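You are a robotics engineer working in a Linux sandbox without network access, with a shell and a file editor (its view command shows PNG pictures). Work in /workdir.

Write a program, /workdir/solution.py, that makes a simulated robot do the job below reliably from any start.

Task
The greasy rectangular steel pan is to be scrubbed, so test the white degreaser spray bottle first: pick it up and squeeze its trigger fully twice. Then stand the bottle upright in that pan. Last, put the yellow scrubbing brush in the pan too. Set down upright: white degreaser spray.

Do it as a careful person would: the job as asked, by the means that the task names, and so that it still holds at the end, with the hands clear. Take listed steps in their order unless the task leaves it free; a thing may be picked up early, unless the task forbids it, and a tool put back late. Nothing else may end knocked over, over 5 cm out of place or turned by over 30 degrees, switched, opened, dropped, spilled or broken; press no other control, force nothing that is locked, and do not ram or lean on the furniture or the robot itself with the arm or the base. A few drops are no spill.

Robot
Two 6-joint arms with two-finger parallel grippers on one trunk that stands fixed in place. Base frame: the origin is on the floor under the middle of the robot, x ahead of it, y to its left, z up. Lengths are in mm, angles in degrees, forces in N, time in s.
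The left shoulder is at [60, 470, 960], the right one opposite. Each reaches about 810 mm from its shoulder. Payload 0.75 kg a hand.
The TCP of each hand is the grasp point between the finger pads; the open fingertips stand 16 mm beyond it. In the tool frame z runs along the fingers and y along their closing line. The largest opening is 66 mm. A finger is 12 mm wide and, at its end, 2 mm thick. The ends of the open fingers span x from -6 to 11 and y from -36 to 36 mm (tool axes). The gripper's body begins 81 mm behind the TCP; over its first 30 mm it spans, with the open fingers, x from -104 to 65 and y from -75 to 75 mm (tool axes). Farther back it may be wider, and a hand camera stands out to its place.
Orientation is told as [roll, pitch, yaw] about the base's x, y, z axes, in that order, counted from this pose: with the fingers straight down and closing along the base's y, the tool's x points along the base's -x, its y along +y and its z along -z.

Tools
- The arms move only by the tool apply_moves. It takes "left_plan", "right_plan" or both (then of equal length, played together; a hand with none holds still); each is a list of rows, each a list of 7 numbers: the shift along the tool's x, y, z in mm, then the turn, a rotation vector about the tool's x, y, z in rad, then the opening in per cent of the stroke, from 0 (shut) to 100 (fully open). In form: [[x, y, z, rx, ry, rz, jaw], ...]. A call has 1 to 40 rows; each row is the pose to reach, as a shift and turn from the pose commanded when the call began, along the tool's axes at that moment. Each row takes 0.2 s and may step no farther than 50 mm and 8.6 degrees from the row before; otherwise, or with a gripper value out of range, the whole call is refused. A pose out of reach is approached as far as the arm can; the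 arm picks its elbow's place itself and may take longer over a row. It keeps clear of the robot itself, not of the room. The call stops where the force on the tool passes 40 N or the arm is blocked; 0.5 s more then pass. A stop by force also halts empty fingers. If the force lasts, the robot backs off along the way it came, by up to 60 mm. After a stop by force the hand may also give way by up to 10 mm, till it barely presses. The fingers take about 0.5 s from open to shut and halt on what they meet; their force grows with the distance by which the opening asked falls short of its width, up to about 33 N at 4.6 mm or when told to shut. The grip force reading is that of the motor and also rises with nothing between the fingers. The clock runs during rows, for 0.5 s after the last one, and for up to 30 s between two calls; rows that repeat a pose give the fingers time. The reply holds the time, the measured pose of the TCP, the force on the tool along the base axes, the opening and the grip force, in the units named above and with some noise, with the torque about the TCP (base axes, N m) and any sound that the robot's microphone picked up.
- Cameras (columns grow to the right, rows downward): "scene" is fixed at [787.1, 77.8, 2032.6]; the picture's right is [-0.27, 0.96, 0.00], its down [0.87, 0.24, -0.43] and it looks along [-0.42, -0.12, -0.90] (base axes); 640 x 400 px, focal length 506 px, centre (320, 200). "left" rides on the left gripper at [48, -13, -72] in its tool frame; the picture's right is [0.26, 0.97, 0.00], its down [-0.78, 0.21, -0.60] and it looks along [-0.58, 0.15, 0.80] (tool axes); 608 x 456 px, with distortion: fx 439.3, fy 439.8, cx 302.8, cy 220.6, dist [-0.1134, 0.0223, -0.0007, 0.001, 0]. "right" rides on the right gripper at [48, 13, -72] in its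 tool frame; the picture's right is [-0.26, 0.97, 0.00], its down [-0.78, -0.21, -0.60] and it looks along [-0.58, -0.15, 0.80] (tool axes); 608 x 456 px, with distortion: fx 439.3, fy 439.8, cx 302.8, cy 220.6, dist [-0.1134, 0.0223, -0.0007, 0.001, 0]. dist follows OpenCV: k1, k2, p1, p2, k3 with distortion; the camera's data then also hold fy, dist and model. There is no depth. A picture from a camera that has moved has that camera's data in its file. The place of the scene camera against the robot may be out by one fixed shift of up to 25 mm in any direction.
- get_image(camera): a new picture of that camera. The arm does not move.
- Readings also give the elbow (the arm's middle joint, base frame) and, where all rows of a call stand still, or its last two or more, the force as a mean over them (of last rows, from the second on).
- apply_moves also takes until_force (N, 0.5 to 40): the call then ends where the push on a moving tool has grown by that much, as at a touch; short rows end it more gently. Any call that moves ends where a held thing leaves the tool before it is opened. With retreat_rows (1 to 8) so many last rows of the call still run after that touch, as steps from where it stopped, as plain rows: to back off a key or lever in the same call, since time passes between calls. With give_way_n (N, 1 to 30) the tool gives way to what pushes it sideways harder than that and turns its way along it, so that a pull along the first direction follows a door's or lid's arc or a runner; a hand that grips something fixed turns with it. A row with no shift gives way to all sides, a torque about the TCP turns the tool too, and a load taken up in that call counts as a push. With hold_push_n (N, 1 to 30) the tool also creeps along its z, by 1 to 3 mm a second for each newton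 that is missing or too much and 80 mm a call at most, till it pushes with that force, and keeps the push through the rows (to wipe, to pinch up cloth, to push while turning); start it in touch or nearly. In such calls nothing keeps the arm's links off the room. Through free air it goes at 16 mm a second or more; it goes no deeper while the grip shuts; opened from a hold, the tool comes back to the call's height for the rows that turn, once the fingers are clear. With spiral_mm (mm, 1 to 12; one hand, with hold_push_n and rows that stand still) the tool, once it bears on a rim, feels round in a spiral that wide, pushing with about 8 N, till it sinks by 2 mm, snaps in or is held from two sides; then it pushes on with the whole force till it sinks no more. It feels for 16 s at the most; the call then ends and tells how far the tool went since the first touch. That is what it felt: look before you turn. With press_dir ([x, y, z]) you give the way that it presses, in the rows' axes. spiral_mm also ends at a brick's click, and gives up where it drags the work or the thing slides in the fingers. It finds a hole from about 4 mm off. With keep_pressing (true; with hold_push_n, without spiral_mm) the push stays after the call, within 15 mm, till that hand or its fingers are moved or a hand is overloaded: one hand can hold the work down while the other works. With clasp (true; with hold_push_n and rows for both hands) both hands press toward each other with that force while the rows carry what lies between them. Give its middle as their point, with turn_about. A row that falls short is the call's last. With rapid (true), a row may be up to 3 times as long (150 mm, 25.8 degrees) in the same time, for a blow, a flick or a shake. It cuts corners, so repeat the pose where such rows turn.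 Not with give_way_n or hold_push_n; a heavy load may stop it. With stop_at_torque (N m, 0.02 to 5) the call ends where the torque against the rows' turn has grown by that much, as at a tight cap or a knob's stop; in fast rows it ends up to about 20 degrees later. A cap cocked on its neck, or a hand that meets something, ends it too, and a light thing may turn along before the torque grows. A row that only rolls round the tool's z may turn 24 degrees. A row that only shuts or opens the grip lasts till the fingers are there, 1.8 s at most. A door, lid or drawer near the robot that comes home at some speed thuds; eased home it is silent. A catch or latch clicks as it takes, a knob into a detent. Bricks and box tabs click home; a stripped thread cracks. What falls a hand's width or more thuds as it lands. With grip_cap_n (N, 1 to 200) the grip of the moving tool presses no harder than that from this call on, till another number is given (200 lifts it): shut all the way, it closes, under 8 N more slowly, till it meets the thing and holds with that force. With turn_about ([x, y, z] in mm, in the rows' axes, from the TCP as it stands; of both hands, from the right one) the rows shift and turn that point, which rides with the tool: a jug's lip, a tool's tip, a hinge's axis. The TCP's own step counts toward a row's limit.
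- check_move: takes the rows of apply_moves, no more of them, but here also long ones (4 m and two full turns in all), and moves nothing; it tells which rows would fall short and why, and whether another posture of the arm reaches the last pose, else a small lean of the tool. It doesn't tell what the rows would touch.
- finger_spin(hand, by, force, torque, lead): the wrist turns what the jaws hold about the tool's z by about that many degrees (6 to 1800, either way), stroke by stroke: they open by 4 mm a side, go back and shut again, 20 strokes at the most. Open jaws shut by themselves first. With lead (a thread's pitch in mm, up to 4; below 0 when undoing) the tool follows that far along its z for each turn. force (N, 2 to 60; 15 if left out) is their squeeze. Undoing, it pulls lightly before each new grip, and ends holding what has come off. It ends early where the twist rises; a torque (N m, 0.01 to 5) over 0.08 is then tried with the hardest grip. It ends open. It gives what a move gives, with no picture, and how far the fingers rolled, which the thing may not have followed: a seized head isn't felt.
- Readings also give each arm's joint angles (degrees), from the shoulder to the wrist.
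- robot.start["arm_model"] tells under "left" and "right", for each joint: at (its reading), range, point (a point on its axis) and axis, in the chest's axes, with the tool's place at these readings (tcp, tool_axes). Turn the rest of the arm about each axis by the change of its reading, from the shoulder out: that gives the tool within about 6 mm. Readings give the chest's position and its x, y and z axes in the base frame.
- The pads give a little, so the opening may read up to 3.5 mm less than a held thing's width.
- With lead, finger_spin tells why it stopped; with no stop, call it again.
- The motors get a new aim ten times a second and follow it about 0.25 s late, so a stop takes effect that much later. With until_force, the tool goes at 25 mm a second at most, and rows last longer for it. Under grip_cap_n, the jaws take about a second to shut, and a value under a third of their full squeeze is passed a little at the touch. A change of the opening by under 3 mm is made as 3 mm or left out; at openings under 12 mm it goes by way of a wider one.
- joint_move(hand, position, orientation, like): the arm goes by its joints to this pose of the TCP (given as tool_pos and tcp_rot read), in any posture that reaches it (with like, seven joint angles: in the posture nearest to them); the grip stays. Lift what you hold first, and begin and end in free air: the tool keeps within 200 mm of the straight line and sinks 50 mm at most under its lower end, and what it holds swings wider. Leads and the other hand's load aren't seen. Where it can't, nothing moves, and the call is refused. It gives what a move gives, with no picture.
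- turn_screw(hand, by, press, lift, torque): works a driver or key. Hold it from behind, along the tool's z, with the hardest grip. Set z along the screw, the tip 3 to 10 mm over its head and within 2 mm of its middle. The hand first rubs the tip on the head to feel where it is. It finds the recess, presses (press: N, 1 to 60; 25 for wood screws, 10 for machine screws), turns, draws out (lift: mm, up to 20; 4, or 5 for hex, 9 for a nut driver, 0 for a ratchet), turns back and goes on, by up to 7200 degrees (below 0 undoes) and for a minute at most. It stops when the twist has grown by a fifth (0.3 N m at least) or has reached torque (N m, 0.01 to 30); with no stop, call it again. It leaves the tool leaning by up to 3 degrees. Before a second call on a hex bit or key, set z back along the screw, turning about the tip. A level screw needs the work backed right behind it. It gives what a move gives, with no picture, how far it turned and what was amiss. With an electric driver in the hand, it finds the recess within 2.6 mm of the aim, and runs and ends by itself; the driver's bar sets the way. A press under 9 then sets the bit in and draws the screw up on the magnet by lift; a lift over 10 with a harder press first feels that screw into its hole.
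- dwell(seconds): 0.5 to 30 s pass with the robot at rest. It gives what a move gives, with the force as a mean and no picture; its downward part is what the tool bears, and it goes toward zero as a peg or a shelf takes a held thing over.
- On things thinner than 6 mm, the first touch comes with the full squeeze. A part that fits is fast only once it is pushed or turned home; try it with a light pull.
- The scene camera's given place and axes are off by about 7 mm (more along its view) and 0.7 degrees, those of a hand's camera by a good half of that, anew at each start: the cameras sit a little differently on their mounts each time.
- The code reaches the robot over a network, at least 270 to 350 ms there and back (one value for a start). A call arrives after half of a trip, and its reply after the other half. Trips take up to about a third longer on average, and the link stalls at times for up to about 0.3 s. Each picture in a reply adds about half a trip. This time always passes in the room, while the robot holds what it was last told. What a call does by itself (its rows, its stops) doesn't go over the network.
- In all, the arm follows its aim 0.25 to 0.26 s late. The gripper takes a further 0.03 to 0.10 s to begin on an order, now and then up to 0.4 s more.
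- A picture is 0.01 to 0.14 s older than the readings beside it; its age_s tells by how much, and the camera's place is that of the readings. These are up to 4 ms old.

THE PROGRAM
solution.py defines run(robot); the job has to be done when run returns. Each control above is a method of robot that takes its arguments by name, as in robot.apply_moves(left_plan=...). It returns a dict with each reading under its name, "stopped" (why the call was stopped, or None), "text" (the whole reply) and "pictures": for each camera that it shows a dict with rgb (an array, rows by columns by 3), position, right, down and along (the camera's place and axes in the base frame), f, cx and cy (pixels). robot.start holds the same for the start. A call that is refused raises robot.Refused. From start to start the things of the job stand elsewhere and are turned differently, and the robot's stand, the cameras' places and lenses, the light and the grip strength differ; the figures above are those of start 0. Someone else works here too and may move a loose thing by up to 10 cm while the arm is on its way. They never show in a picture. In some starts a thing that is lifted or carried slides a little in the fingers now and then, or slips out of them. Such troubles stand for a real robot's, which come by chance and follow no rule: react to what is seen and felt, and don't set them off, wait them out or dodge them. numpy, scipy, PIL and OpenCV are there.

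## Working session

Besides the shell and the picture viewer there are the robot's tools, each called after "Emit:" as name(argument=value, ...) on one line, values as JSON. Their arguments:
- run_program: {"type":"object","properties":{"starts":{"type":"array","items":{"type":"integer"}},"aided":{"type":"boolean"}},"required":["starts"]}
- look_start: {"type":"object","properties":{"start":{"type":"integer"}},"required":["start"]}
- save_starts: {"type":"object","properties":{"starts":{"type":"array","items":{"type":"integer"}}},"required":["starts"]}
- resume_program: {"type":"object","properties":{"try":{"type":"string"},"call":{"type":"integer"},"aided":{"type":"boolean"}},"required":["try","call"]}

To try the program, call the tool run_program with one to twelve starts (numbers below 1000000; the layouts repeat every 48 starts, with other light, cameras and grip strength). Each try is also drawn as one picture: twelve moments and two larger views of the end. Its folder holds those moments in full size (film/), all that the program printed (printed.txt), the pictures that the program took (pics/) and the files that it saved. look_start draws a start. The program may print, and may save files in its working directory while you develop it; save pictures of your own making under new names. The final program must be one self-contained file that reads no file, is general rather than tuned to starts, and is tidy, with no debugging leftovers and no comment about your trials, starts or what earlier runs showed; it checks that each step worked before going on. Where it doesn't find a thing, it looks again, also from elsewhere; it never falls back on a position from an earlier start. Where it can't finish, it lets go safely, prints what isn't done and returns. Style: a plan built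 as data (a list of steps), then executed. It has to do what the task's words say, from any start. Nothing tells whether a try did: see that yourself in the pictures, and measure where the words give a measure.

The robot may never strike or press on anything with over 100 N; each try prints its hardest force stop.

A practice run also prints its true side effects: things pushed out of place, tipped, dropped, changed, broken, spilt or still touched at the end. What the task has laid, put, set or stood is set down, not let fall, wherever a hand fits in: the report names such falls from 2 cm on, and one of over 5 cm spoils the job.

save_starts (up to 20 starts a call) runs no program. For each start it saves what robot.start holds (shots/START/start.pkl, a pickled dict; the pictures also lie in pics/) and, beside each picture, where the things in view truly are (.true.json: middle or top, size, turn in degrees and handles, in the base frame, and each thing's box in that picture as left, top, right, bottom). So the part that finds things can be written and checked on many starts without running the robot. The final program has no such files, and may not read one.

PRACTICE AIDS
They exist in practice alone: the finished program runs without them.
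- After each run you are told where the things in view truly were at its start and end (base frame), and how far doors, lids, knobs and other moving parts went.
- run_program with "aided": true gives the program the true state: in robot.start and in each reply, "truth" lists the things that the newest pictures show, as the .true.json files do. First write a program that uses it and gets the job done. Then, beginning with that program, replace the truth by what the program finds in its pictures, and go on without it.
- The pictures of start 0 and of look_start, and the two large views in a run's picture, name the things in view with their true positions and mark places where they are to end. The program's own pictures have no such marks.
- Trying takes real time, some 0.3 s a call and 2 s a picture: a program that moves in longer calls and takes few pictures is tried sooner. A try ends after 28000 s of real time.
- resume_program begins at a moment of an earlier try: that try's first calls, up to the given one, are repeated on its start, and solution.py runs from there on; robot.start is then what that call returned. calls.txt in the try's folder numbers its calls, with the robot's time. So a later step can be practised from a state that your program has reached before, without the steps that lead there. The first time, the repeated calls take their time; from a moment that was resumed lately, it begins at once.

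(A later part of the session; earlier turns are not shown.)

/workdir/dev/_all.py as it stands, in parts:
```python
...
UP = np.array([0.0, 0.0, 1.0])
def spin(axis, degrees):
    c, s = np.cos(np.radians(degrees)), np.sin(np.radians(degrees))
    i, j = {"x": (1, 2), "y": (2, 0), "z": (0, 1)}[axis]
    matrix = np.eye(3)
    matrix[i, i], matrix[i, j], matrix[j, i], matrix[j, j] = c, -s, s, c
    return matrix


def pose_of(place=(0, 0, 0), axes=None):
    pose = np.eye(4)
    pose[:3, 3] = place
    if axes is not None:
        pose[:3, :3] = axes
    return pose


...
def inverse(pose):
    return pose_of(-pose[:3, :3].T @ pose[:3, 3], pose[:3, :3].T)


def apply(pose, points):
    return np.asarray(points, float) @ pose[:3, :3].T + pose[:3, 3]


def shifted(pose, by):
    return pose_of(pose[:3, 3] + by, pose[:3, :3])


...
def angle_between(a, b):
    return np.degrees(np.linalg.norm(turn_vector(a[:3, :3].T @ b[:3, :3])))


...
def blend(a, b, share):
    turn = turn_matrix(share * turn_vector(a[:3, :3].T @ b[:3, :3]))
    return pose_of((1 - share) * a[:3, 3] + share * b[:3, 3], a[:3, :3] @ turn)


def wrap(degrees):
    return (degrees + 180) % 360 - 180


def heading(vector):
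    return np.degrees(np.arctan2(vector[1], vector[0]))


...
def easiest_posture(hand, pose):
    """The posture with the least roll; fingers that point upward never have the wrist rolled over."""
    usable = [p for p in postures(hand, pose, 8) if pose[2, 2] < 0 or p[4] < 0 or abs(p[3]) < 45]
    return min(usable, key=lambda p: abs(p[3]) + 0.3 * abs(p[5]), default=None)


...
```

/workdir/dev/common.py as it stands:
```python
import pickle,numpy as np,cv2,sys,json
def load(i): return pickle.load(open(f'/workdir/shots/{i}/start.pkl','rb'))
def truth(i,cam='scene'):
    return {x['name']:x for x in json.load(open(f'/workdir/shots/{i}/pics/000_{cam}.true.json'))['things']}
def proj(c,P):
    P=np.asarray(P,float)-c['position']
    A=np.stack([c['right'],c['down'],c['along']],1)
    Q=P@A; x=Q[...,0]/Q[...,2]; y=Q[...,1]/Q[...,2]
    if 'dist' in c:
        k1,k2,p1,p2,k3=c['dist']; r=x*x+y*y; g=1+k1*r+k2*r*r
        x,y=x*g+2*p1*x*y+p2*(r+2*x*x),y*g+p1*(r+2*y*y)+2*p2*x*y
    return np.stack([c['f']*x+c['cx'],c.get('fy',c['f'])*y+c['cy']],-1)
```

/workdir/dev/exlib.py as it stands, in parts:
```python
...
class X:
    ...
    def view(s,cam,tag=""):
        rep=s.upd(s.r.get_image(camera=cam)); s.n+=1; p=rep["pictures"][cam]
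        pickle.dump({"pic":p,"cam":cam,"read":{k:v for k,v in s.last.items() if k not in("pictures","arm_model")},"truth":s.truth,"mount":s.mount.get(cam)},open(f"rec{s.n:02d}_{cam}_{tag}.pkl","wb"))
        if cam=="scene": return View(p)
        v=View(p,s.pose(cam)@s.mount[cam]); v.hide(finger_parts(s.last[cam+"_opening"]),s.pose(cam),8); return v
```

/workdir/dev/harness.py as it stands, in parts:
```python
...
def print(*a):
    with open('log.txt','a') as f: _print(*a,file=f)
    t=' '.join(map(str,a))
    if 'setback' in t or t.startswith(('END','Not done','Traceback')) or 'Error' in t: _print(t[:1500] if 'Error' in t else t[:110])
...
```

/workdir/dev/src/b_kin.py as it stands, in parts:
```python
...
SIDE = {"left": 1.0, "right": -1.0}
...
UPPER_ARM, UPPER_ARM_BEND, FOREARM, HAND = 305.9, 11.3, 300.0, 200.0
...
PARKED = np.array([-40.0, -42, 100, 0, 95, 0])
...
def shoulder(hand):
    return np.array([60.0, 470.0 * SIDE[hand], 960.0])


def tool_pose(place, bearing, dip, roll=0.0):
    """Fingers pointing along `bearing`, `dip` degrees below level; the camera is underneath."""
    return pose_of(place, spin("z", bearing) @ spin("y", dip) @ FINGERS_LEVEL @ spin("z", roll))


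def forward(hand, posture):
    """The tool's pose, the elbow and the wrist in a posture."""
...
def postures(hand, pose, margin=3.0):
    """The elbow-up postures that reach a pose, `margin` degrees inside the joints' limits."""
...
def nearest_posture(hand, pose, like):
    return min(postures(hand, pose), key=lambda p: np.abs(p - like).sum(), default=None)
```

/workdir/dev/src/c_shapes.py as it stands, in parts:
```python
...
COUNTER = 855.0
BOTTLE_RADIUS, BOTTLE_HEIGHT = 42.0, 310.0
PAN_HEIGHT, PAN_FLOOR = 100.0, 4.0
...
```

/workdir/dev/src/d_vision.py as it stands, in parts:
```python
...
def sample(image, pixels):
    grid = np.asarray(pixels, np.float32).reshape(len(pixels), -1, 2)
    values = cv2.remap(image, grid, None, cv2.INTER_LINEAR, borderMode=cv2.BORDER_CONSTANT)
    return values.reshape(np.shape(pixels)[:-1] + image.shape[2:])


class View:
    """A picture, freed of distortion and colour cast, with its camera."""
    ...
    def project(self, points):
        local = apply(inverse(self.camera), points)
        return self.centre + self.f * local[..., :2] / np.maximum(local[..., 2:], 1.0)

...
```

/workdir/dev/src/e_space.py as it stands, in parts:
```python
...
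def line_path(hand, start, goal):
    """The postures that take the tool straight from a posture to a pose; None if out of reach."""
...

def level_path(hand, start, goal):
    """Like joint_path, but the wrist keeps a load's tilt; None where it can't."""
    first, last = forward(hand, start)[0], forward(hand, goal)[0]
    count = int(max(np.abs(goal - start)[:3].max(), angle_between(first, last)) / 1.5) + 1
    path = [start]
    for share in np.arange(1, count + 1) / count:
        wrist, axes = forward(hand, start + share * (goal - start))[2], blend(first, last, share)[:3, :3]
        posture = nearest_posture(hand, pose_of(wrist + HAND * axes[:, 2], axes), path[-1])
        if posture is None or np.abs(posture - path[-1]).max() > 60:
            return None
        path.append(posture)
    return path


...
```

```bash
cd /workdir/dev; cat src/i_skills.py src/j_job.py
```

```text
# ---------------------------------------------------------------- skills

HELD_WIDTH = {"bottle": (27.0, 42.0), "brush": (19.0, 33.0)}
PULLED_WIDTH = (44.0, 51.2)     # of collar and trigger together when the trigger is at its stop
MOVED = 25.0                    # a thing seen this far from where it was has been moved


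def upright(pose, about):
    """The pose without its tilt, turned about a point of the thing."""
    return turned(pose, righting(pose[:3, 2]), apply(pose, about))


class Skills:
    def __init__(self, rig, room):
        self.rig, self.room = rig, room

    # -- getting about

    def route(self, arm, goal, join, roomy):
        fields = [Obstacles(self.room.solids(arm.hand)), Obstacles(self.room.unseen(arm.hand))]
        return free_route(arm.hand, arm.posture, goal, fields, arm.cloud, join, roomy)

    def withdraw(self, arm):
        """Opens an empty hand and takes it back out the way it went in."""
        way, arm.way_out = arm.way_out, []
        if arm.jaw < 100:
            arm.set_jaw(FULL_OPENING, 3)
        if way:
            arm.move(*way, pace=12)

    def travel(self, arm, goal):
        """Takes an empty hand to a posture."""
        self.withdraw(arm)
        if goal is None:
            raise Setback(f"a pose is out of the {arm.hand} arm's reach")
        if np.abs(goal - arm.posture).max() > 3:
            for leg in self.route(arm, goal, joint_path, 50):
                arm.swing(leg[-1])

    def park(self):
        """Takes the empty hands out to the sides, the one that is farther out first."""
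        empty = [arm for arm in self.rig.arms.values() if not arm.held]
        for arm in empty:
            self.withdraw(arm)
        for arm in sorted(empty, key=lambda a: -SIDE[a.hand] * a.pose[1, 3]):
            self.travel(arm, PARKED)

    def carry(self, arm, goal):
        """Takes the hand with its load to a pose; the bottle stays upright all the way."""
        posture = easiest_posture(arm.hand, goal)
        if posture is None:
            raise Setback(f"a pose is out of the {arm.hand} arm's reach")
        for leg in self.route(arm, posture, level_path if arm.held == "bottle" else joint_path, 32):
            arm.follow(leg, 18)
        arm.settle(goal, 4, 12)

    # -- coming close to a thing

    def sight_again(self, arm, name, expected, slack):
        """The thing's pose by the hand's camera; it looks a second time, more widely, before giving up."""
        yaws = (-12, 0, 12) if slack > MOVED else (0,)
        pose = self.room.sight(arm, name, expected, slack, yaws)
        if pose is None:
            pose = self.room.sight(arm, name, expected, slack + 20, (-24, -12, 0, 12, 24))
        if pose is None:
            raise Setback(f"the {arm.hand} hand's camera doesn't see the {name}")
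        return pose

    def close_in(self, arm, name, pose, stages):
        """From the first stage on to the last, each time by a new look at the thing; gives its pose."""
        for k, stage in enumerate(stages[1:], 1):
            arm.way_out = [pose @ earlier for earlier in stages[k - 1::-1]]
            arm.move(pose @ stage, pace=max(5.0, 14.0 - 3 * k))
            seen = self.sight_again(arm, name, pose, 10)
            if np.linalg.norm(apply(seen, LOOK[name].middle) - apply(pose, LOOK[name].middle)) > MOVED:
                raise Setback(f"the {name} has moved")
            pose = seen
        return pose

    # -- taking and setting down

    def pick(self, arm, name, grip):
        room, stages, middle = self.room, APPROACH[name](grip), LOOK[name].middle
        planned = room.poses[name]
        self.travel(arm, easiest_posture(arm.hand, room.pose(name, arm.hand) @ stages[0]))
        room.survey()
        if name not in room.poses or distance(room.poses[name], planned) > MOVED:
            raise Setback(f"the {name} has been moved")
        pose = self.sight_again(arm, name, room.pose(name, arm.hand), 45)
        arm.move(pose @ stages[0])
        pose = self.close_in(arm, name, self.sight_again(arm, name, pose, 12), stages)
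        if distance(arm.pose, pose @ grip) > 3:
            arm.move(pose @ grip, pace=5)
        room.biases[arm.hand] = apply(pose, middle) - apply(room.poses[name], middle)
        arm.set_jaw(HELD_WIDTH[name][1], 1)
        arm.set_jaw(0, 3)
        if not HELD_WIDTH[name][0] < arm.opening < HELD_WIDTH[name][1]:
            raise Setback(f"the fingers missed the {name}")
        arm.grip = inverse(upright(pose, grip[:3, 3])) @ arm.pose
        arm.held, way_out, arm.way_out = name, arm.way_out, []
        high = room.in_pan(name) or name == "brush"
        del room.poses[name]
        arm.way_out = [shifted(way_out[-1], 30 * UP)]
        arm.settle(Planner(room, arm.hand).hover(name, arm.pose) if high else shifted(arm.pose, 55 * UP), 8, 10)
        arm.way_out = []

    def touch_down(self, arm, goal):
        """Lowers the load toward a pose of the tool until it sinks no more; gives how high above it that is."""
        top, stalls = arm.pose, 0
        height = top[2, 3] - goal[2, 3]
        while stalls < 2:
            above = arm.pose[2, 3] - goal[2, 3]
            if above < -35:
                raise Setback(f"the {arm.held} meets no ground")
            step = 6.0 if stalls or above < 36 else min(22.0, above - 24)
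            aim = blend(goal, top, max(above - step, 0) / height)
            arm.move(shifted(aim, min(above - step, 0) * UP), pace=8)
            stalls = stalls + 1 if above - (arm.pose[2, 3] - goal[2, 3]) < 0.35 * step else 0
        return arm.pose[2, 3] - goal[2, 3]

    def set_down(self, arm, pose):
        """From above a pose of the thing: lowers it till it stands, lets go and draws back."""
        room, name, top = self.room, arm.held, arm.pose
        if self.touch_down(arm, pose @ arm.grip) > 45:
            arm.move(top, pace=10)
            raise Setback(f"the {name} met something on its way down")
        rest = arm.load_pose
        level = pose[2, 3] - room.bias(arm.hand)[2]
        room.poses[name] = standing(*(rest[:2, 3] - room.bias(arm.hand)[:2]), level, yaw_of(rest))
        arm.held = None
        arm.move(arm.pose)
        arm.set_jaw(arm.opening + 8, 2)
        if name == "bottle":
            arm.way_out = [rest @ stage for stage in waist_approach(arm.grip)[-2::-1]]
        else:
            arm.way_out = [shifted(arm.pose, 30 * UP), top]
        self.withdraw(arm)

    def put_on_counter(self, arm, pose):
        if pose is None:
            raise Setback(f"there is no free place on the counter for the {arm.held}")
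        self.carry(arm, shifted(pose @ arm.grip, 60 * UP))
        self.set_down(arm, pose)

    def put_in_pan(self, arm, pose):
        """Holds the thing above its place, looks how it stands to the pan, and sets it down."""
        room, name = self.room, arm.held
        inside = inverse(room.pose("pan", arm.hand)) @ pose
        self.carry(arm, Planner(room, arm.hand).hover(name, pose @ arm.grip))
        for _ in range(3):
            room.check_over_pan(arm)
            pose = room.pose("pan", arm.hand) @ inside
            hover = Planner(room, arm.hand).hover(name, pose @ arm.grip)
            off = distance(arm.pose, hover)
            if off > 2 * MOVED:
                raise Setback("the pan has been moved")
            if off > 3:
                arm.settle(hover, 3, 10)
            if off < 10:
                break
        self.set_down(arm, pose)

    # -- the trigger

    def reach_for_trigger(self, arm, side):
        """Brings an empty hand up to the trigger of the bottle in the other hand; gives the bottle's pose."""
        stages = trigger_approach(side)[:-1]
        pose = self.room.pose("bottle", arm.hand)
        self.travel(arm, easiest_posture(arm.hand, pose @ stages[0]))
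        pose = self.sight_again(arm, "bottle", pose, 45)
        arm.move(pose @ stages[0])
        pose = self.close_in(arm, "bottle", self.sight_again(arm, "bottle", pose, 12), stages)
        middle = BOTTLE.middle
        self.room.biases[arm.hand] = apply(pose, middle) - apply(self.room.scene_pose("bottle"), middle)
        return pose

    def pull_trigger(self, arm, side, pose):
        """One stroke, from the hand's last stage and back to it; gives the bottle's pose and the width reached."""
        stages = trigger_approach(side)
        pose = self.close_in(arm, "bottle", pose, stages[-2:])
        arm.way_out = [pose @ stage for stage in stages[::-1]]
        arm.move(pose @ trigger_seat(side), pace=5)
        arm.set_jaw(0, 5)
        width = arm.opening
        arm.set_jaw(FULL_OPENING, 3)
        arm.move(*arm.way_out[:2], pace=5)
        arm.way_out = arm.way_out[2:]
        return width

# ---------------------------------------------------------------- the job

class Job:
    """The steps' actions, and what has been achieved so far."""

    def __init__(self, robot):
        self.rig = Rig(robot)
        self.room = Room(self.rig)
        self.skills = Skills(self.rig, self.room)
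        self.squeezes = 0
        self.at_trigger = None          # the side from which the free hand stands ready at the trigger
        self.looked_over = False

    def knows(self, *names):
        return all(self.room.scene_pose(name) is not None for name in names)

    def holds(self, name):
        return self.rig.holding(name) is not None

    def begin(self):
        pictures = self.rig.robot.start["pictures"]
        for hand, arm in self.rig.arms.items():
            arm.calibrate(pictures[hand])
        self.room.survey(self.room.overview(pictures["scene"]))
        self.skills.park()
        self.room.poses.clear()

    def find_things(self):
        self.skills.park()
        for _ in range(2):
            self.room.survey()
            if self.knows(*SOLID):
                return
        raise Setback("not seen: " + ", ".join(name for name in SOLID if not self.knows(name)))

    def take_bottle(self):
        poses = {hand: self.room.pose("bottle", hand) for hand in SIDE}
        _, hand, grip = Choices(self.room).bottle_grip(poses, self.squeezes < 2)
        if hand is None:
            raise Setback("no hand can reach the bottle")
        self.clear_for(hand)
        self.skills.pick(self.rig.arms[hand], "bottle", grip)

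    def clear_for(self, hand):
        other = self.rig.arms[OTHER[hand]]
        self.skills.travel(other, PARKED)

    def regrips_bottle(self, choices, arm):
        """Stands the bottle on the counter, to be taken anew, if this grip is bad for what is to come."""
        squeeze = self.squeezes < 2
        cost = choices.bottle_use(arm.hand, grip_bearing(arm.grip), squeeze)
        if cost < choices.cost_anew():
            return False
        anew, pose = choices.bottle_stop(arm.hand, arm.grip, squeeze)
        if cost < anew:
            return False
        self.skills.put_on_counter(arm, pose)
        return True

    def present_trigger(self):
        holder, choices = self.rig.holding("bottle"), Choices(self.room)
        if self.regrips_bottle(choices, holder):
            return
        _, station, side = choices.planners[holder.hand].station(grip_bearing(holder.grip))
        self.skills.carry(holder, station @ holder.grip)
        self.skills.reach_for_trigger(self.rig.other(holder), side)
        self.at_trigger = side

    def squeeze(self):
        arm = self.rig.other(self.rig.holding("bottle"))
        pose = self.skills.sight_again(arm, "bottle", self.room.pose("bottle", arm.hand), 10)
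        width = self.skills.pull_trigger(arm, self.at_trigger, pose)
        if not PULLED_WIDTH[0] < width < PULLED_WIDTH[1]:
            raise Setback("the trigger did not go all the way")
        self.squeezes += 1

    def stand_bottle(self):
        self.at_trigger = None
        self.skills.park()
        self.room.survey()
        arm, choices = self.rig.holding("bottle"), Choices(self.room)
        if self.regrips_bottle(choices, arm):
            return
        _, place, bearing = choices.bottle_place(arm.hand)
        self.skills.put_in_pan(arm, standing(*place, bearing - heading(arm.grip[:3, 2])))
        self.check("bottle")

    def take_brush(self):
        choices = Choices(self.room)
        _, hand, dip = choices.brush_way(self.room.poses["bottle"][:3, 3])
        if hand is None:
            raise Setback("no hand can bring the brush into the pan")
        _, first, grip = choices.brush_fetch(hand, dip)
        self.clear_for(first)
        arm = self.rig.arms[first]
        self.skills.pick(arm, "brush", grip)
        self.brush_plan = (hand, dip, grip)

    def lay_brush(self):
        arm, choices = self.rig.holding("brush"), Choices(self.room)
        hand, dip, grip = self.brush_plan
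        own_dip = round(-np.degrees(np.arcsin(grip[2, 2])))
        as_held = handle_grip(0, own_dip) @ inverse(grip)
        if arm.hand != hand:
            self.skills.put_on_counter(arm, choices.brush_stop(arm.hand, own_dip, dip)[1] @ as_held)
            return
        pose = choices.planners[hand].brush_place(self.room.pose("bottle", hand)[:3, 3], dip)[1]
        if pose is None:
            raise Setback("there is no room for the brush in the pan")
        self.skills.put_in_pan(arm, pose @ as_held)

    def check(self, name):
        self.skills.park()
        self.room.survey()

    def look_over(self):
        self.skills.park()
        self.room.survey()
        self.looked_over = True

    def recover(self):
        self.at_trigger = None
        self.skills.park()
        self.room.survey()


@dataclass(frozen=True)
class Step:
    words: str
    done: object        # tells from the job's state whether the step is behind it
    action: object


def bottle_stands(job):
    return job.squeezes >= 2 and job.room.in_pan("bottle")


PLAN = [
    Step("find the pan, the bottle and the brush", lambda job: job.knows(*SOLID), Job.find_things),
    Step("pick up the bottle", lambda job: job.holds("bottle") or bottle_stands(job), Job.take_bottle),
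    Step("bring the free hand to the trigger", lambda job: job.at_trigger or job.squeezes >= 2, Job.present_trigger),
    Step("squeeze the trigger fully", lambda job: job.squeezes >= 1, Job.squeeze),
    Step("squeeze the trigger fully again", lambda job: job.squeezes >= 2, Job.squeeze),
    Step("stand the bottle upright in the pan", bottle_stands, Job.stand_bottle),
    Step("pick up the brush", lambda job: job.holds("brush") or job.room.in_pan("brush"), Job.take_brush),
    Step("put the brush in the pan", lambda job: job.room.in_pan("brush"), Job.lay_brush),
    Step("take the hands clear and look the work over", lambda job: job.looked_over, Job.look_over),
]
MOST_ACTIONS, MOST_SETBACKS = 40, 6


def run(robot):
    job = Job(robot)
    job.begin()
    setbacks = 0
    for _ in range(MOST_ACTIONS):
        step = next((step for step in PLAN if not step.done(job)), None)
        if step is None:
            print("The job is done.")
            return
        print(step.words)
        try:
            step.action(job)
        except Setback as setback:
            print(f"  setback: {setback}")
            setbacks += 1
            if setbacks > MOST_SETBACKS:
                break
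            try:
                job.recover()
            except Setback as setback:
                print(f"  setback: {setback}")
    print("Not done:", "; ".join(step.words for step in PLAN if not step.done(job)))
```

```bash
cd /workdir/dev; cat harness.py mk.sh ld.py t_plan.py t6.py; cat ex14.py
```

```text
# ======== dev harness ========
import pickle as _pk, time as _time, traceback as _tb, functools as _ft
np.set_printoptions(suppress=True,precision=1,linewidth=220)
_N={'pan':'steam pan','bottle':'white degreaser spray','brush':'scrubbing brush'}
class _D: truth={}; n=0; calls=0; job=None; trig=None; fresh=set()
_print=print
def print(*a):
    with open('log.txt','a') as f: _print(*a,file=f)
    t=' '.join(map(str,a))
    if 'setback' in t or t.startswith(('END','Not done','Traceback')) or 'Error' in t: _print(t[:1500] if 'Error' in t else t[:110])
def _tp(t):
    if 'degreaser' in t['name']:
        return standing(*t['centre'][:2],t['foot_top_z'][0],t['yaw']+180)@pose_of((-6.5,0,0))
    return standing(*t['centre'][:2],t['foot_top_z'][0],t['yaw'])
def _ts(name):
    t=_D.truth.get(_N[name])
    if not t: return '?'
    P=_tp(t); s=f"true {P[:3,3]} yaw {yaw_of(P):.0f} tilt {t.get('tilt')}"
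    if name!='pan' and _N['pan'] in _D.truth:
        L=inverse(_tp(_D.truth[_N['pan']]))@P
        if (abs(L[:2,3])<PAN_OUTSIDE).all(): s+=f" inpan {L[:3,3]}"
    return s
def _take(rep):
    tr=rep.get('truth')
    if tr:
        for t in (tr['things'] if isinstance(tr,dict) else tr): _D.truth[t['name']]=t
def _log(*a): print(f"   [{_D.calls} t{_D.job.rig.readings.get('time_s',0):.0f}]",*a)
_call=Rig.call
def _c(self,name,**k):
    real=self.robot
    class P:
        Refused=real.Refused
        def __getattr__(s,n):
            def f(**kk):
                _D.calls+=1; rep=getattr(real,n)(**kk); _take(rep)
                with open('calls.pkl','ab') as fh: _pk.dump((_D.calls,n,kk,{a:b for a,b in rep.items() if a not in('pictures','truth','arm_model')},{h:(a.held,a.lead,a.sense) for h,a in self.arms.items()}),fh)
                extra=[l for l in rep["text"].split("\n") if l.strip() and not l.startswith(("left_","right_","chest","time","left joints","right joints","truth","pictures","taken","stops so far"))]
                if extra: _log("TEXT",n,[e[:160] for e in extra])
                return rep
            return f
    self.robot=P()
    try: return _call(self,name,**k)
    finally: self.robot=real
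Rig.call=_c
_pic=Rig.picture
def _p(self,cam):
    p=_pic(self,cam); _D.n+=1; room=_D.job.room
    q=dict(p); q['rgb']=cv2.imencode('.png',np.asarray(p['rgb'],np.uint8))[1]
    _D.rec={"pic":q,"cam":cam,"call":_D.calls,"read":{k:v for k,v in self.readings.items() if k not in("pictures","arm_model")},"truth":dict(_D.truth),
      "mount":{h:a.mount for h,a in self.arms.items()},"held":{h:(a.held,a.grip) for h,a in self.arms.items()},"poses":dict(room.poses),"biases":dict(room.biases),"camera_error":room.camera_error,"fits":[]}
    _D.recname=f"rec{_D.n:02d}_{cam}.pkl"; _save(); return p
def _save(): _pk.dump(_D.rec,open(_D.recname,'wb'))
Rig.picture=_p
_fn=find_near
def find_near(view,look,expected,*a,**k):
    s=_fn(view,look,expected,*a,**k); name=next((n for n in LOOK if LOOK[n] is look),'?')
    _D.rec['fits'].append((name,expected,None if s is None else s.pose,a)); _save()
    if s is None: _log(f"#{_D.n} {name} none")
    else:
        arm=_D.job.rig.arms[_D.rec['cam']]; L=inverse(s.pose)@arm.pose
        _log(f"#{_D.n} {_D.rec['cam'][0]} {name} sc {s.score:.2f} seen {s.seen:.2f} col {s.colour:.2f} d",apply(s.pose,look.middle)-apply(expected,look.middle),f"dyaw {wrap(yaw_of(s.pose)-yaw_of(expected)):.0f} tilt {tilt_of(s.pose):.1f} tcp",L[:3,3])
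    return s
def _wrap(cls,name,after,before=None):
    f=getattr(cls,name)
    def g(self,*a,**k):
        if before: before(self,*a,**k)
        r=f(self,*a,**k); after(self,r,*a,**k); return r
    setattr(cls,name,g)
def _surv(room,r,*a,**k):
    out=[]
    for n in SOLID:
        t=_D.truth.get(_N[n])
        if n in room.poses: out.append(f"{n} {room.poses[n][:3,3].round()} {yaw_of(room.poses[n]):.0f}"+(f" err {(room.poses[n]-_tp(t))[:2,3]}" if t else ""))
        elif not room.rig.holding(n): out.append(n+" MISSING")
    _log(f"#{_D.n} survey",*out)
_wrap(Room,'survey',_surv)
_wrap(Room,'check_over_pan',lambda room,h,arm:_log("over pan",h and f"sc {h.score:.2f} seen {h.seen:.2f}","bias",room.bias(arm.hand),"believed",(inverse(room.poses['pan'])@room.scene_pose(arm.held))[:3,3],_ts(arm.held)))
def _peek(name):
    if AIDED_PEEK and _D.truth: _D.job.rig.picture('scene'); return _ts(name)
    return ''
_wrap(Skills,'pick',lambda sk,r,arm,name,grip:_log("picked",arm.hand,name,"open",arm.opening,"grip",arm.grip[:3,3],"bias",sk.room.bias(arm.hand),_peek(name)),lambda sk,arm,name,grip:_log("pick",arm.hand,name,f"bearing {heading(grip[:3,2]):.0f} dip {-np.degrees(np.arcsin(grip[2,2])):.0f}"))
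_wrap(Skills,'touch_down',lambda sk,r,arm,goal:_log(f"touch {r:.1f} xy",(arm.pose-goal)[:2,3],"open",arm.opening,_peek(arm.held)))
_wrap(Skills,'carry',lambda sk,r,arm,goal:_log("carried to",arm.load_pose[:3,3],f"yaw {yaw_of(arm.load_pose):.0f} err {distance(arm.pose,goal):.1f} open",arm.opening,"q",arm.posture.round()))
def _jaw(arm,r,opening,rows=2):
    if opening==0 and _D.job.rig.other(arm).held=='bottle':
        _log("SHUT",arm.opening,_peek('bottle'),"trigger",_D.truth.get('degreaser trigger',{}).get('now'))
_wrap(Arm,'set_jaw',_jaw)
_wrap(Arm,'calibrate',lambda arm,r,p:r<0.7 and print("   calibrate",arm.hand,round(r,2)))
_wrap(Skills,'route',lambda sk,r,arm,*a:len(r)>1 and _log("route",arm.hand,len(r),"legs"))
_ji=Job.__init__
def _i(self,robot): _D.job=self; _take(robot.start); _ji(self,robot)
Job.__init__=_i
_run=run
def run(robot):
    try: _run(robot)
    except Exception: print(_tb.format_exc()[-1500:])
    print("END calls",_D.calls,"pics",_D.n,"t",_D.job.rig.readings.get('time_s'),"cpu",round(_time.process_time()))
AIDED_PEEK=True
#!/bin/bash
cd /workdir/dev; if [ "$1" = final ]; then cat src/*.py > ../solution.py; else cat src/*.py harness.py > ../solution.py; fi; python -m pyflakes ../solution.py 2>/dev/null; python -c "import ast;ast.parse(open('/workdir/solution.py').read())"
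import glob,pickle,os
src=''.join(open(f).read() for f in sorted(glob.glob('/workdir/dev/src/*.py')))
open('/workdir/dev/_all.py','w').write(src)
from _all import *
from common import load,truth
def rec(d,k): return pickle.load(open(glob.glob(f'/workdir/runs/{d}*/rec{k:02d}_*.pkl')[0],'rb'))
def true_pose(t):
    n=t['name']
    if 'degreaser' in n:
        P=standing(*t['centre'][:2],t['centre'][2]-155,t['yaw']+180); return P@pose_of((-6.5,0,0))
    return standing(*t['centre'][:2],t['foot_top_z'][0],t['yaw'])
def draw(view,items,S=1):
    im=np.clip(view.rgb[:,:,::-1],0,255); im=(im*(0.7+0.3*view.open[...,None])).astype(np.uint8)
    im=cv2.resize(im,None,fx=S,fy=S,interpolation=cv2.INTER_CUBIC)
    for parts,pose in items:
        _,px,_=view.outline(parts,pose,250)
        for u,v in px:
            if abs(u)<3000 and abs(v)<3000: cv2.circle(im,(int((u+.5)*S),int((v+.5)*S)),1 if S>1 else 1,(0,0,255),-1)
    return im

def calls(d):
    out=[]
    with open(glob.glob(f'/workdir/runs/{d}*/calls.pkl')[0],'rb') as f:
        while True:
            try: out.append(pickle.load(f))
            except EOFError: return out
from ld import *
import time,sys
np.set_printoptions(suppress=True,precision=1,linewidth=200)
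class FakeRobot:
    def __init__(s,i): s.start=load(i)
def make(i):
    rig=Rig(FakeRobot(i)); room=Room(rig); T=truth(i)
    for n,k in(('pan','steam pan'),('bottle','white degreaser spray'),('brush','scrubbing brush')): room.poses[n]=true_pose(T[k])
    return room
if __name__=='__main__':
  for i in eval(sys.argv[1]):
    room=make(i); t0=time.time(); C=Choices(room); P=room.poses['bottle']
    c,h,g=C.bottle_grip({h:P for h in SIDE},True); gb=int(round(heading(g[:3,2]))); use=C.bottle_use(h,gb,True); extra=''
    if use>2*SECOND_PICK+min(C.bottle_place(x)[0] for x in SIDE):
        c2,P2=C.bottle_stop(h,g,True); extra=f"REGRIP {h[0]} use {use:.1f} -> {c2:.1f} at {P2[:2,3]}"
        c,h,g=C.bottle_grip({h:P2 for h in SIDE},True); gb=int(round(heading(g[:3,2])))
    pl=C.planners[h]; sc,sp,side=pl.station(gb); bc,place,bear=C.bottle_place(h)
    w=C.brush_way(place); f=C.brush_fetch(w[1],w[2])
    print(f"{i:2d} {h[0]} tot {c:4.1f} st {sc:3.1f} put {bc-w[0]:.1f} brush {w[0]-f[0]:.1f} {w[1][0]}{w[2]} fetch {f[1][0]} {f[0]:.1f} {time.time()-t0:.0f}s",extra)
from t_plan import *
def moment(h,q,m=(.85,.93,.98)):
    P,e,w=forward(h,q); u=unit((w-shoulder(h))*(1,1,0)); return sum(k*((p-shoulder(h))@u) for k,p in zip(m,(e,w,P[:3,3])))/1000
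if __name__=='__main__':
  for d in ['018_start40']+[f'019_start{i}' for i in range(8)]:
    prev=None; out=[]
    for f in sorted(glob.glob(f'/workdir/runs/{d}/rec*.pkl')):
        r=pickle.load(open(f,'rb')); hs=[h for h in SIDE if r['held'][h][0]=='bottle']
        if hs:
            h=hs[0]
            if not out: q=np.delete(prev['read'][h+'_joint angles'],2); out.append(f"{h[0]} pick {q[1]:.0f}/{moment(h,q):.2f}")
            q=np.delete(r['read'][h+'_joint angles'],2); s=f"{q[1]:.0f}/{moment(h,q):.2f}"
            if s!=out[-1]: out.append(s)
        prev=r
    print(d,*out[:9])
  for R,Z in((620,150),(650,150),(620,170),(660,170),(650,185),(580,110),(600,110),(620,110)):
    q=easiest_posture('right',tool_pose(shoulder('right')+(R,0,Z),0,-8)); print(R,Z,q[1].round(),round(moment('right',q),3))
  for i in range(48):
    room=make(i); P=room.poses['bottle'][:3,3]; Q=room.poses['pan'][:3,3]
    print(i,*[int(np.hypot(*(p-shoulder(h))[:2])) for h in('right','left') for p in(P,Q)],end=' | ')
np.set_printoptions(suppress=True,precision=1,linewidth=200)
def torques(A):
    q=A.posture; P=forward(A.hand,q)[0]; F=np.array(A.reading('wrist_force'))/1000; T=np.array(A.reading('torque')); out=[]
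    for e in np.eye(6):
        Q=forward(A.hand,q+np.degrees(1e-4)*e)[0]; out.append((F@(Q-P)[:3,3]+T@turn_vector(Q[:3,:3]@P[:3,:3].T))/1e-4)
    return np.array(out)
def run(robot):
    rig=Rig(robot); A=rig.arms[HANDX]; cmd=[A.posture]
    def jog(ds,de,n=2,jaw=0):
        q0=cmd[0]; P0=forward(HANDX,q0)[0]; rows=[]
        for k in range(1,n+1):
            q=q0+np.array([0,ds,de,0,0,0])*k/n; P=forward(HANDX,q)[0]; w=forward(HANDX,q)[2]
            P=pose_of(w+HAND*P0[:3,2],P0[:3,:3]); D=inverse(P0)@P; rows.append([*D[:3,3].tolist(),0,0,0,jaw])
        cmd[0]=nearest_posture(HANDX,P,q0)
        r=robot.apply_moves(**{HANDX+"_plan":rows}); rig.readings.update(r)
        if ds>-2: print(f"{ds:4.1f} {de:4.1f}",A.pose[:3,3],"q",A.posture[1:3],"defl",(cmd[0]-A.posture)[1:3],"tau",torques(A)[1:3],f"|F| {np.linalg.norm(A.reading('wrist_force')):.0f}","STOP" if r['stopped'] else "")
        if r['stopped']: cmd[0]=A.posture
    A.jaw=0; A.held="bottle"; A.sense=np.array([0,-1,-1,0,0,0.]); A.lead=A.lag(A.posture); u=np.array([np.cos(.2),np.sin(.2),0])
    for R,Z in ((580,150),(620,150),(650,150),(680,150),(710,150)):
        A.follow(level_path(HANDX,A.posture,easiest_posture(HANDX,tool_pose(shoulder(HANDX)+u*R+(0,0,Z),heading(u),-8))),12); cmd[0]=A.posture; q0=A.posture[1]; print(R)
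        for k in range(5):
            jog(-2 if k==0 else -1.3,-1)
            if A.posture[1]<q0-1: break
        else: break
        A.sense=np.array([0,-1,-1,0,0,0.]); A.lead=A.lag(A.posture)
```

```bash
cd /workdir/dev; ls ../runs; ls ../runs/026_start99; cat > t7.py <<'E'
from ld import *
ims=[]
for s in (99,195,243,339):
    pic,mount,grip,tr,pose,op=pickle.load(open(f'/workdir/runs/026_start{s}/held.pkl','rb'))
    rgb=pic['rgb']
    if np.ndim(rgb)<3: rgb=cv2.imdecode(rgb,1)
    ims.append(np.asarray(rgb,np.uint8)[:,:,::-1]); print(s,op,grip[:3,3])
cv2.imwrite('h.png',np.vstack([np.hstack(ims[:2]),np.hstack(ims[2:])]))
E
rm -f h.png; python t7.py
```

```text
002_start1
005_start24
006_start24
007_start24
008_start24
009_start40
010_start40
011_start24
011_start40
011_start7
012_start24
012_start40
012_start7
013_start24
013_start40
014_start40
015_start40
016_start40
017_start40
018_start40
019_start0
019_start1
019_start2
019_start3
019_start4
019_start5
019_start6
019_start7
020_start2
020_start5
021_start2
022_start1
023_start2
024_start147
024_start195
024_start243
024_start3
024_start51
024_start99
025_start195
025_start243
025_start291
025_start3
025_start339
025_start99
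026_start195
026_start243
026_start291
026_start339
026_start99
027_start195
calls.txt
film
film.png
held.pkl
pics
printed.txt
solution.py
99 31.6 [  2.62602225   4.02021832 215.6892094 ]
195 32.1 [  2.46946572   3.20528632 215.68819865]
243 32.0 [  3.88729341   3.79154866 215.84143234]
339 32.1 [  1.60938004   3.50933754 215.64682556]
```

View /workdir/dev/h.png

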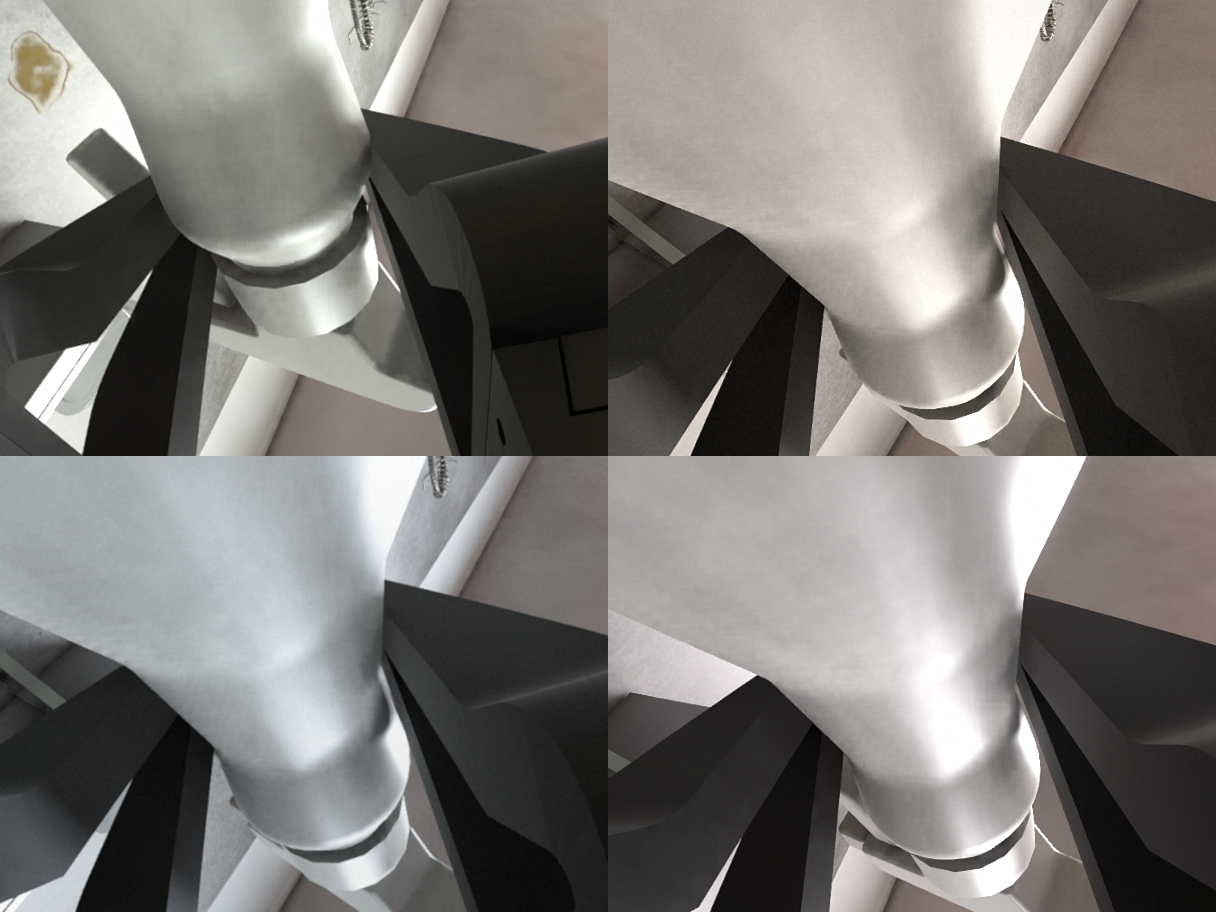

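```bash
cd /workdir/dev; cat >> src/d_vision.py <<'E'

def collar_height(view, pose):
    """Where on a bottle with this pose the dark underside of its collar shows from below; None if nowhere."""
    angles = np.radians(heading(apply(inverse(pose), view.camera[:3, 3])) + np.arange(-24, 25, 4))
    heights = np.arange(COLLAR - 70, COLLAR + 25)
    arcs = [[(COLLAR_RADIUS * np.cos(a), COLLAR_RADIUS * np.sin(a), z) for a in angles] for z in heights]
    pixels = np.clip(view.project(apply(pose, arcs)), 22, np.array(view.rgb.shape[1::-1]) - 23)
    shade = np.log(sample(view.rgb, pixels).mean(axis=(1, 2)) + 10)
    contrast = [min(shade[k - 8:k - 2].max(), shade[k + 3:k + 9].max()) - shade[k] for k in range(8, len(shade) - 8)]
    return heights[8 + np.argmax(contrast)] + 2.0 if max(contrast) > 0.2 else None

E
sed -i 's/^BOTTLE_RADIUS, BOTTLE_HEIGHT = 42.0, 310.0/BOTTLE_RADIUS, BOTTLE_HEIGHT = 42.0, 310.0\nCOLLAR, COLLAR_RADIUS = 252.5, 16.4/' src/c_shapes.py
cat > t7.py <<'E'
from ld import *
np.set_printoptions(suppress=True,precision=1,linewidth=200)
for s in (99,195,243,339):
    pic,mount,grip,tr,pose,op=pickle.load(open(f'/workdir/runs/026_start{s}/held.pkl','rb'))
    if np.ndim(pic['rgb'])<3: pic['rgb']=cv2.imdecode(pic['rgb'],1)
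    v=View(pic,pose@mount); P=pose@inverse(grip)
    print(s,op,collar_height(v,P))
    angles = np.radians(heading(apply(inverse(P), v.camera[:3, 3])) + np.arange(-24, 25, 4))
    heights = np.arange(COLLAR - 70, COLLAR + 25,2)
    arcs = [[(COLLAR_RADIUS * np.cos(a), COLLAR_RADIUS * np.sin(a), z) for a in angles] for z in heights]
    px=v.project(apply(P,arcs)); print(sample(v.rgb,px).mean(axis=(1,2)).round().astype(int)); print(px[[0,-1],6])
E
python t7.py
```

```text
99 31.6 219.5
[155 141 134 133 132 130 129 128 128 129 130 130 139 191 220 216 170  64  63  97 180 184 188 193 200 204 207 210 212 134 144 156 160 163 165 167 170 173 176 177 172 166 161 157 153 150 147 144]
[[267.2 113.7]
 [373.7 423.3]]
195 32.1 249.5
[190 193 197 201 206 212 213 202 204 207 210 212 214 217 218 218 201 173 149 146 148 153 156 160 164 169 173 176 180 184 203 235 122  66  72 126 229 229 230 231 230 230 230 229 216 170 147 147]
[[272.  156. ]
 [390.7 478.8]]
243 32.0 249.5
[186 188 191 193 199 202 198 186 189 190 193 195 198 199 201 198 174 148 132 133 136 139 141 145 149 153 156 160 163 169 208 206  72  65  70 175 210 210 211 211 211 212 212 213 191 142 138 140]
[[270.  138.6]
 [387.6 466.4]]
339 32.1 248.5
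[196 200 206 212 221 224 229 220 215 217 218 219 220 220 220 220 210 179 155 152 155 158 162 165 170 173 176 181 186 190 221 214  71  75  93 201 229 229 230 230 231 231 231 224 194 171 169 170]
[[295.2 152.8]
 [402.1 478.6]]
```

```bash
cd /workdir/dev; python - <<'E'
import re
def sub(f,a,b,n=1):
    s=open(f).read(); assert a in s,(f,a); open(f,'w').write(s.replace(a,b) if n==0 else s.replace(a,b,n))
sub('src/d_vision.py',"return heights[8 + np.argmax(contrast)] + 2.0 if","return heights[8 + np.argmax(contrast)] + 5.0 if")
sub('src/b_kin.py','''    return min(postures(hand, pose), key=lambda p: np.abs(p - like).sum(), default=None)
''','''    return min(postures(hand, pose), key=lambda p: np.abs(p - like).sum(), default=None)


def posture_with(hand, arm_joints, axes, like):
    """The posture with these waist, shoulder and elbow angles that gives the tool these axes, or None."""
    wrist = forward(hand, (*arm_joints, 0, 0, 0))[2]
    return nearest_posture(hand, pose_of(wrist + HAND * axes[:, 2], axes), like)


def elbow_for(lean, height):
    """The elbow's angle that puts the wrist at a height when the shoulder has this angle."""
    drop = shoulder("left")[2] + UPPER_ARM * np.cos(np.radians(lean + UPPER_ARM_BEND)) - height
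    return np.degrees(np.arcsin(np.clip(drop / FOREARM, -1, 1))) + 90 - lean


# The bottle is near the payload: far out, the shoulder can hold it and lean forward, but not draw back.
LADEN_MASSES = np.array([0.85, 0.93, 0.98])     # at the elbow, the wrist and the tool, kg
MOST_MOMENT = 1.12                              # kg m
SAFE_LEAN = 12.0                                # up to this shoulder angle no posture exceeds that


def overload(hand, posture):
    """By how much the weight of an arm with the bottle is beyond what its shoulder can draw back."""
    tool, elbow, wrist = forward(hand, posture)
    outward = spin("z", -SIDE[hand] * posture[0])[:, 0]
    return LADEN_MASSES @ (np.array([elbow, wrist, tool[:3, 3]]) - shoulder(hand)) @ outward / 1000 - MOST_MOMENT
''')
sub('src/e_space.py','''def level_path(hand, start, goal):
    """Like joint_path, but the wrist keeps a load's tilt; None where it can't."""
    first, last = forward(hand, start)[0], forward(hand, goal)[0]
    count = int(max(np.abs(goal - start)[:3].max(), angle_between(first, last)) / 1.5) + 1
    path = [start]
    for share in np.arange(1, count + 1) / count:
        wrist, axes = forward(hand, start + share * (goal - start))[2], blend(first, last, share)[:3, :3]
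        posture = nearest_posture(hand, pose_of(wrist + HAND * axes[:, 2], axes), path[-1])
        if posture is None or np.abs(posture - path[-1]).max() > 60:
            return None
        path.append(posture)
    return path
''','''def eased(hand, path):
    """A path as an arm with the bottle can go it: where the shoulder can't draw back, the elbow keeps the height."""
    result = path[:1]
    for posture in path[1:]:
        last = result[-1]
        tool, _, wrist = forward(hand, posture)
        for lean in (last[1], last[1] - 2):
            if lean > posture[1]:
                kept = posture_with(hand, (posture[0], lean, elbow_for(lean, wrist[2])), tool[:3, :3], last)
                if kept is None or np.abs(kept - last).max() > 60:
                    return None
                if lean < last[1] or max(overload(hand, kept), overload(hand, last)) > 0:
                    posture = kept
                    break
        result.append(posture)
    return result


def level_path(hand, start, goal):
    """Like joint_path, but for an arm with the bottle, which stays upright; None where it can't."""
    first, last = forward(hand, start)[0], forward(hand, goal)[0]
    count = int(max(np.abs(goal - start)[:3].max(), angle_between(first, last)) / 1.5) + 1
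    path = [start]
    for share in np.arange(1, count + 1) / count:
        posture = posture_with(hand, (start + share * (goal - start))[:3], blend(first, last, share)[:3, :3], path[-1])
        if posture is None or np.abs(posture - path[-1]).max() > 60:
            return None
        path.append(posture)
    return eased(hand, path)


def reliefs(hand, start, lean):
    """Pairs of postures between which an overloaded shoulder can go back to `lean`, the lowest first.

    The forearm is raised and the hand turned aside, which brings the weight nearer."""
    tool = forward(hand, start)[0]
    bearing = heading(tool[:3, 3] - shoulder(hand))
    sides = (1, -1) if wrap(heading(tool[:3, 2]) + SIDE[hand] * start[0]) > 0 else (-1, 1)
    for rise, side in itertools.product(range(0, 66, 5), sides):
        waist = bearing - 22 * side
        axes = spin("z", waist + 70 * side - heading(tool[:3, 2])) @ tool[:3, :3]
        high = posture_with(hand, (-SIDE[hand] * waist, start[1], 90 - rise - start[1]), axes, PARKED * (0, 0, 0, 0, 0, 0))
        if high is not None and overload(hand, high) < -0.01:
            back = posture_with(hand, (high[0], lean, elbow_for(lean, forward(hand, high)[2][2])), axes, high)
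            if back is not None:
                yield high, back
''')
E
cat > t8.py <<'E'
from t_plan import *
for R,Z in ((600,165),(620,165),(650,165),(690,165),(720,165)):
  for off in (0,30):
    h='right'; u=np.array([np.cos(.5),np.sin(.5),0])
    q=easiest_posture(h,tool_pose(shoulder(h)+u*R+(0,0,110),heading(u)+off,-8)); P=forward(h,q)[0]
    p=eased(h,line_path(h,q,shifted(P,55*UP))); q=p[-1]
    print(R,off,'lift',(forward(h,q)[0]-P)[:3,3],q,round(overload(h,q),2))
    for a,b in list(reliefs(h,q,12))[:2]:
        l1=level_path(h,q,a); l2=level_path(h,a,b)
        print('    ',a,forward(h,a)[0][:3,3],b,forward(h,b)[0][:3,3],l1 and l1[-1]-a,l2 and np.abs(l2[-1]-b).max())
E
python t8.py
```

```text
600 0 lift [ 0.  0. 55.] [ 28.6  14.9 102.3  -0.  -35.2  -0. ] -0.04
     [ 50.6  14.9  75.1  81.5 -70.2 -87.1] [ 522.8 -199.1 1262.2] [ 50.6  12.   79.2  81.1 -70.4 -85.8] [ 513.8 -210.1 1262.2] [ 0. -0. -0.  0.  0. -0.] 0.0
     [  6.6  14.9  75.1 -81.5 -70.2  87.1] [ 538.  -226.9 1262.2] [  6.6  12.   79.2 -81.1 -70.4  85.8] [ 523.8 -228.6 1262.2] [0. 0. 0. 0. 0. 0.] 1.4210854715202004e-14
600 30 lift [26.4  7.4 55. ] [ 15.6  26.2  84.4 -60.3 -51.   55.2] 0.07
     [  6.1  26.2  38.8  89.   68.5 -66.2] [ 563.2 -229.2 1357.2] [  6.1  12.   60.9  92.   68.6 -74.6] [ 513.  -234.6 1357.2] [   0.     0.    -0.  -180.  -137.1  180. ] 6.394884621840902e-14
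     [ 50.1  26.2  38.8 -89.   68.5  66.2] [ 540.2 -186.  1357.2] [ 50.1  12.   60.9 -92.   68.6  74.6] [ 507.8 -224.8 1357.2] [   0.     0.    -0.   180.  -137.1 -180. ] 7.105427357601002e-15
620 0 lift [26.1 14.2 55. ] [ 28.6  23.4  89.   -0.  -30.4   0. ] 0.08
     [ 50.6  23.4  51.6 -92.9  68.7  77. ] [ 541.1 -176.8 1316.9] [ 50.6  12.   68.8 -95.1  69.1  83.1] [ 511.3 -213.1 1316.9] [  -0.    -0.     0.   180.  -137.4 -180. ] 0.0
     [  6.6  23.4  51.6  92.9  68.7 -77. ] [ 566.6 -223.6 1316.9] [  6.6  12.   68.8  95.1  69.1 -83.1] [ 520.  -229.  1316.9] [   0.     0.    -0.  -180.  -137.4  180. ] 4.263256414560601e-14
620 30 lift [23.7  6.9 55. ] [ 16.2  29.4  79.1 -61.5 -49.5  57.3] 0.12
     [  6.2  29.4  25.6  85.1  69.1 -55.5] [ 549.9 -229.8 1391.9] [  6.2  12.   53.8  89.3  68.5 -67. ] [ 499.6 -235.2 1391.9] [   0.     0.     0.  -180.  -138.1  180. ] 4.263256414560601e-14
     [ 50.2  29.4  25.6 -85.1  69.1  55.5] [ 531.4 -195.3 1391.9] [ 50.2  12.   53.8 -89.3  68.5  67. ] [ 499.  -234.1 1391.9] [   0.     0.     0.   180.  -138.1 -180. ] 1.4210854715202004e-14
650 0 lift [22.6 12.3 55. ] [ 28.6  28.2  81.1  -0.  -27.3  -0. ] 0.15
     [ 50.6  28.2  31.8 -87.   68.7  60.8] [ 534.9 -184.4 1374. ] [ 50.6  12.   57.5 -90.7  68.5  71. ] [ 501.7 -224.8 1374. ] [   0.    -0.     0.   180.  -137.4 -180. ] 1.4210854715202004e-14
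     [  6.6  28.2  31.8  87.   68.7 -60.8] [ 557.  -224.7 1374. ] [  6.6  12.   57.5  90.7  68.5 -71. ] [ 505.  -230.8 1374. ] [  -0.    -0.     0.  -180.  -137.4  180. ] 1.4210854715202004e-14
650 30 lift [19.5  6.  55. ] [ 17.   34.4  70.4 -63.9 -47.2  61.2] 0.18
     [  6.3  23.8  22.   81.7  70.1 -45.8] [ 495.6 -234.7 1447.2] [  6.3  12.   41.5  84.5  69.2 -53.9] [ 466.9 -237.9 1447.2] None 7.105427357601002e-15
     [ 50.3  23.8  22.  -81.7  70.1  45.8] [ 496.3 -236.  1447.2] [ 50.3  12.   41.5 -84.5  69.2  53.9] [ 477.8 -258.1 1447.2] None 4.973799150320701e-14
690 0 lift [17.5  9.5 55. ] [ 28.6  35.   69.3  -0.  -22.3  -0. ] 0.24
     [ 50.6  23.8  22.6 -81.9  70.   46.4] [ 496.2 -231.5 1444.9] [ 50.6  12.   42.1 -84.7  69.2  54.5] [ 477.6 -254.3 1444.9] None 2.1316282072803006e-14
     [  6.6  23.8  22.6  81.9  70.  -46.4] [ 496.3 -231.8 1444.9] [  6.6  12.   42.1  84.7  69.2 -54.5] [ 467.2 -235.2 1444.9] None 2.1316282072803006e-14
690 30 lift [13.2  4.3 55. ] [ 17.8  42.   56.8 -68.8 -44.   68.5] 0.27
     [  6.4  28.8  24.6  84.5  69.2 -53.8] [ 541.8 -228.4 1400.5] [  6.4  12.   52.   88.5  68.6 -65.1] [ 494.5 -233.7 1400.5] None 0.0
     [ 50.4  28.8  24.6 -84.5  69.2  53.8] [ 525.7 -198.6 1400.5] [ 50.4  12.   52.  -88.5  68.6  65.1] [ 495.4 -235.2 1400.5] None 0.0
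720 0 lift [13.1  7.2 55. ] [ 28.6  40.8  59.    0.  -17.8  -0. ] 0.3
     [ 50.6  28.8  23.4 -84.   69.3  52.5] [ 522.1 -200.  1405.7] [ 50.6  12.   50.8 -88.1  68.6  63.9] [ 492.8 -235.7 1405.7] None 1.1368683772161603e-13
     [  6.6  28.8  23.4  84.   69.3 -52.5] [ 536.9 -227.  1405.7] [  6.6  12.   50.8  88.1  68.6 -63.9] [ 491.1 -232.4 1405.7] None 1.4210854715202004e-14
720 30 lift [ 7.4  2.5 55. ] [ 18.4  48.9  43.9 -74.6 -41.6  76.5] 0.33
     [  6.5  28.9  31.5  87.2  68.7 -61.3] [ 561.5 -225.2 1369.5] [  6.5  12.   58.4  91.1  68.5 -72. ] [ 507.1 -231.4 1369.5] None 1.4210854715202004e-14
     [ 50.5  28.9  31.5 -87.2  68.7  61.3] [ 538.1 -182.1 1369.5] [ 50.5  12.   58.4 -91.1  68.5  72. ] [ 503.2 -224.4 1369.5] None 7.105427357601002e-15
```

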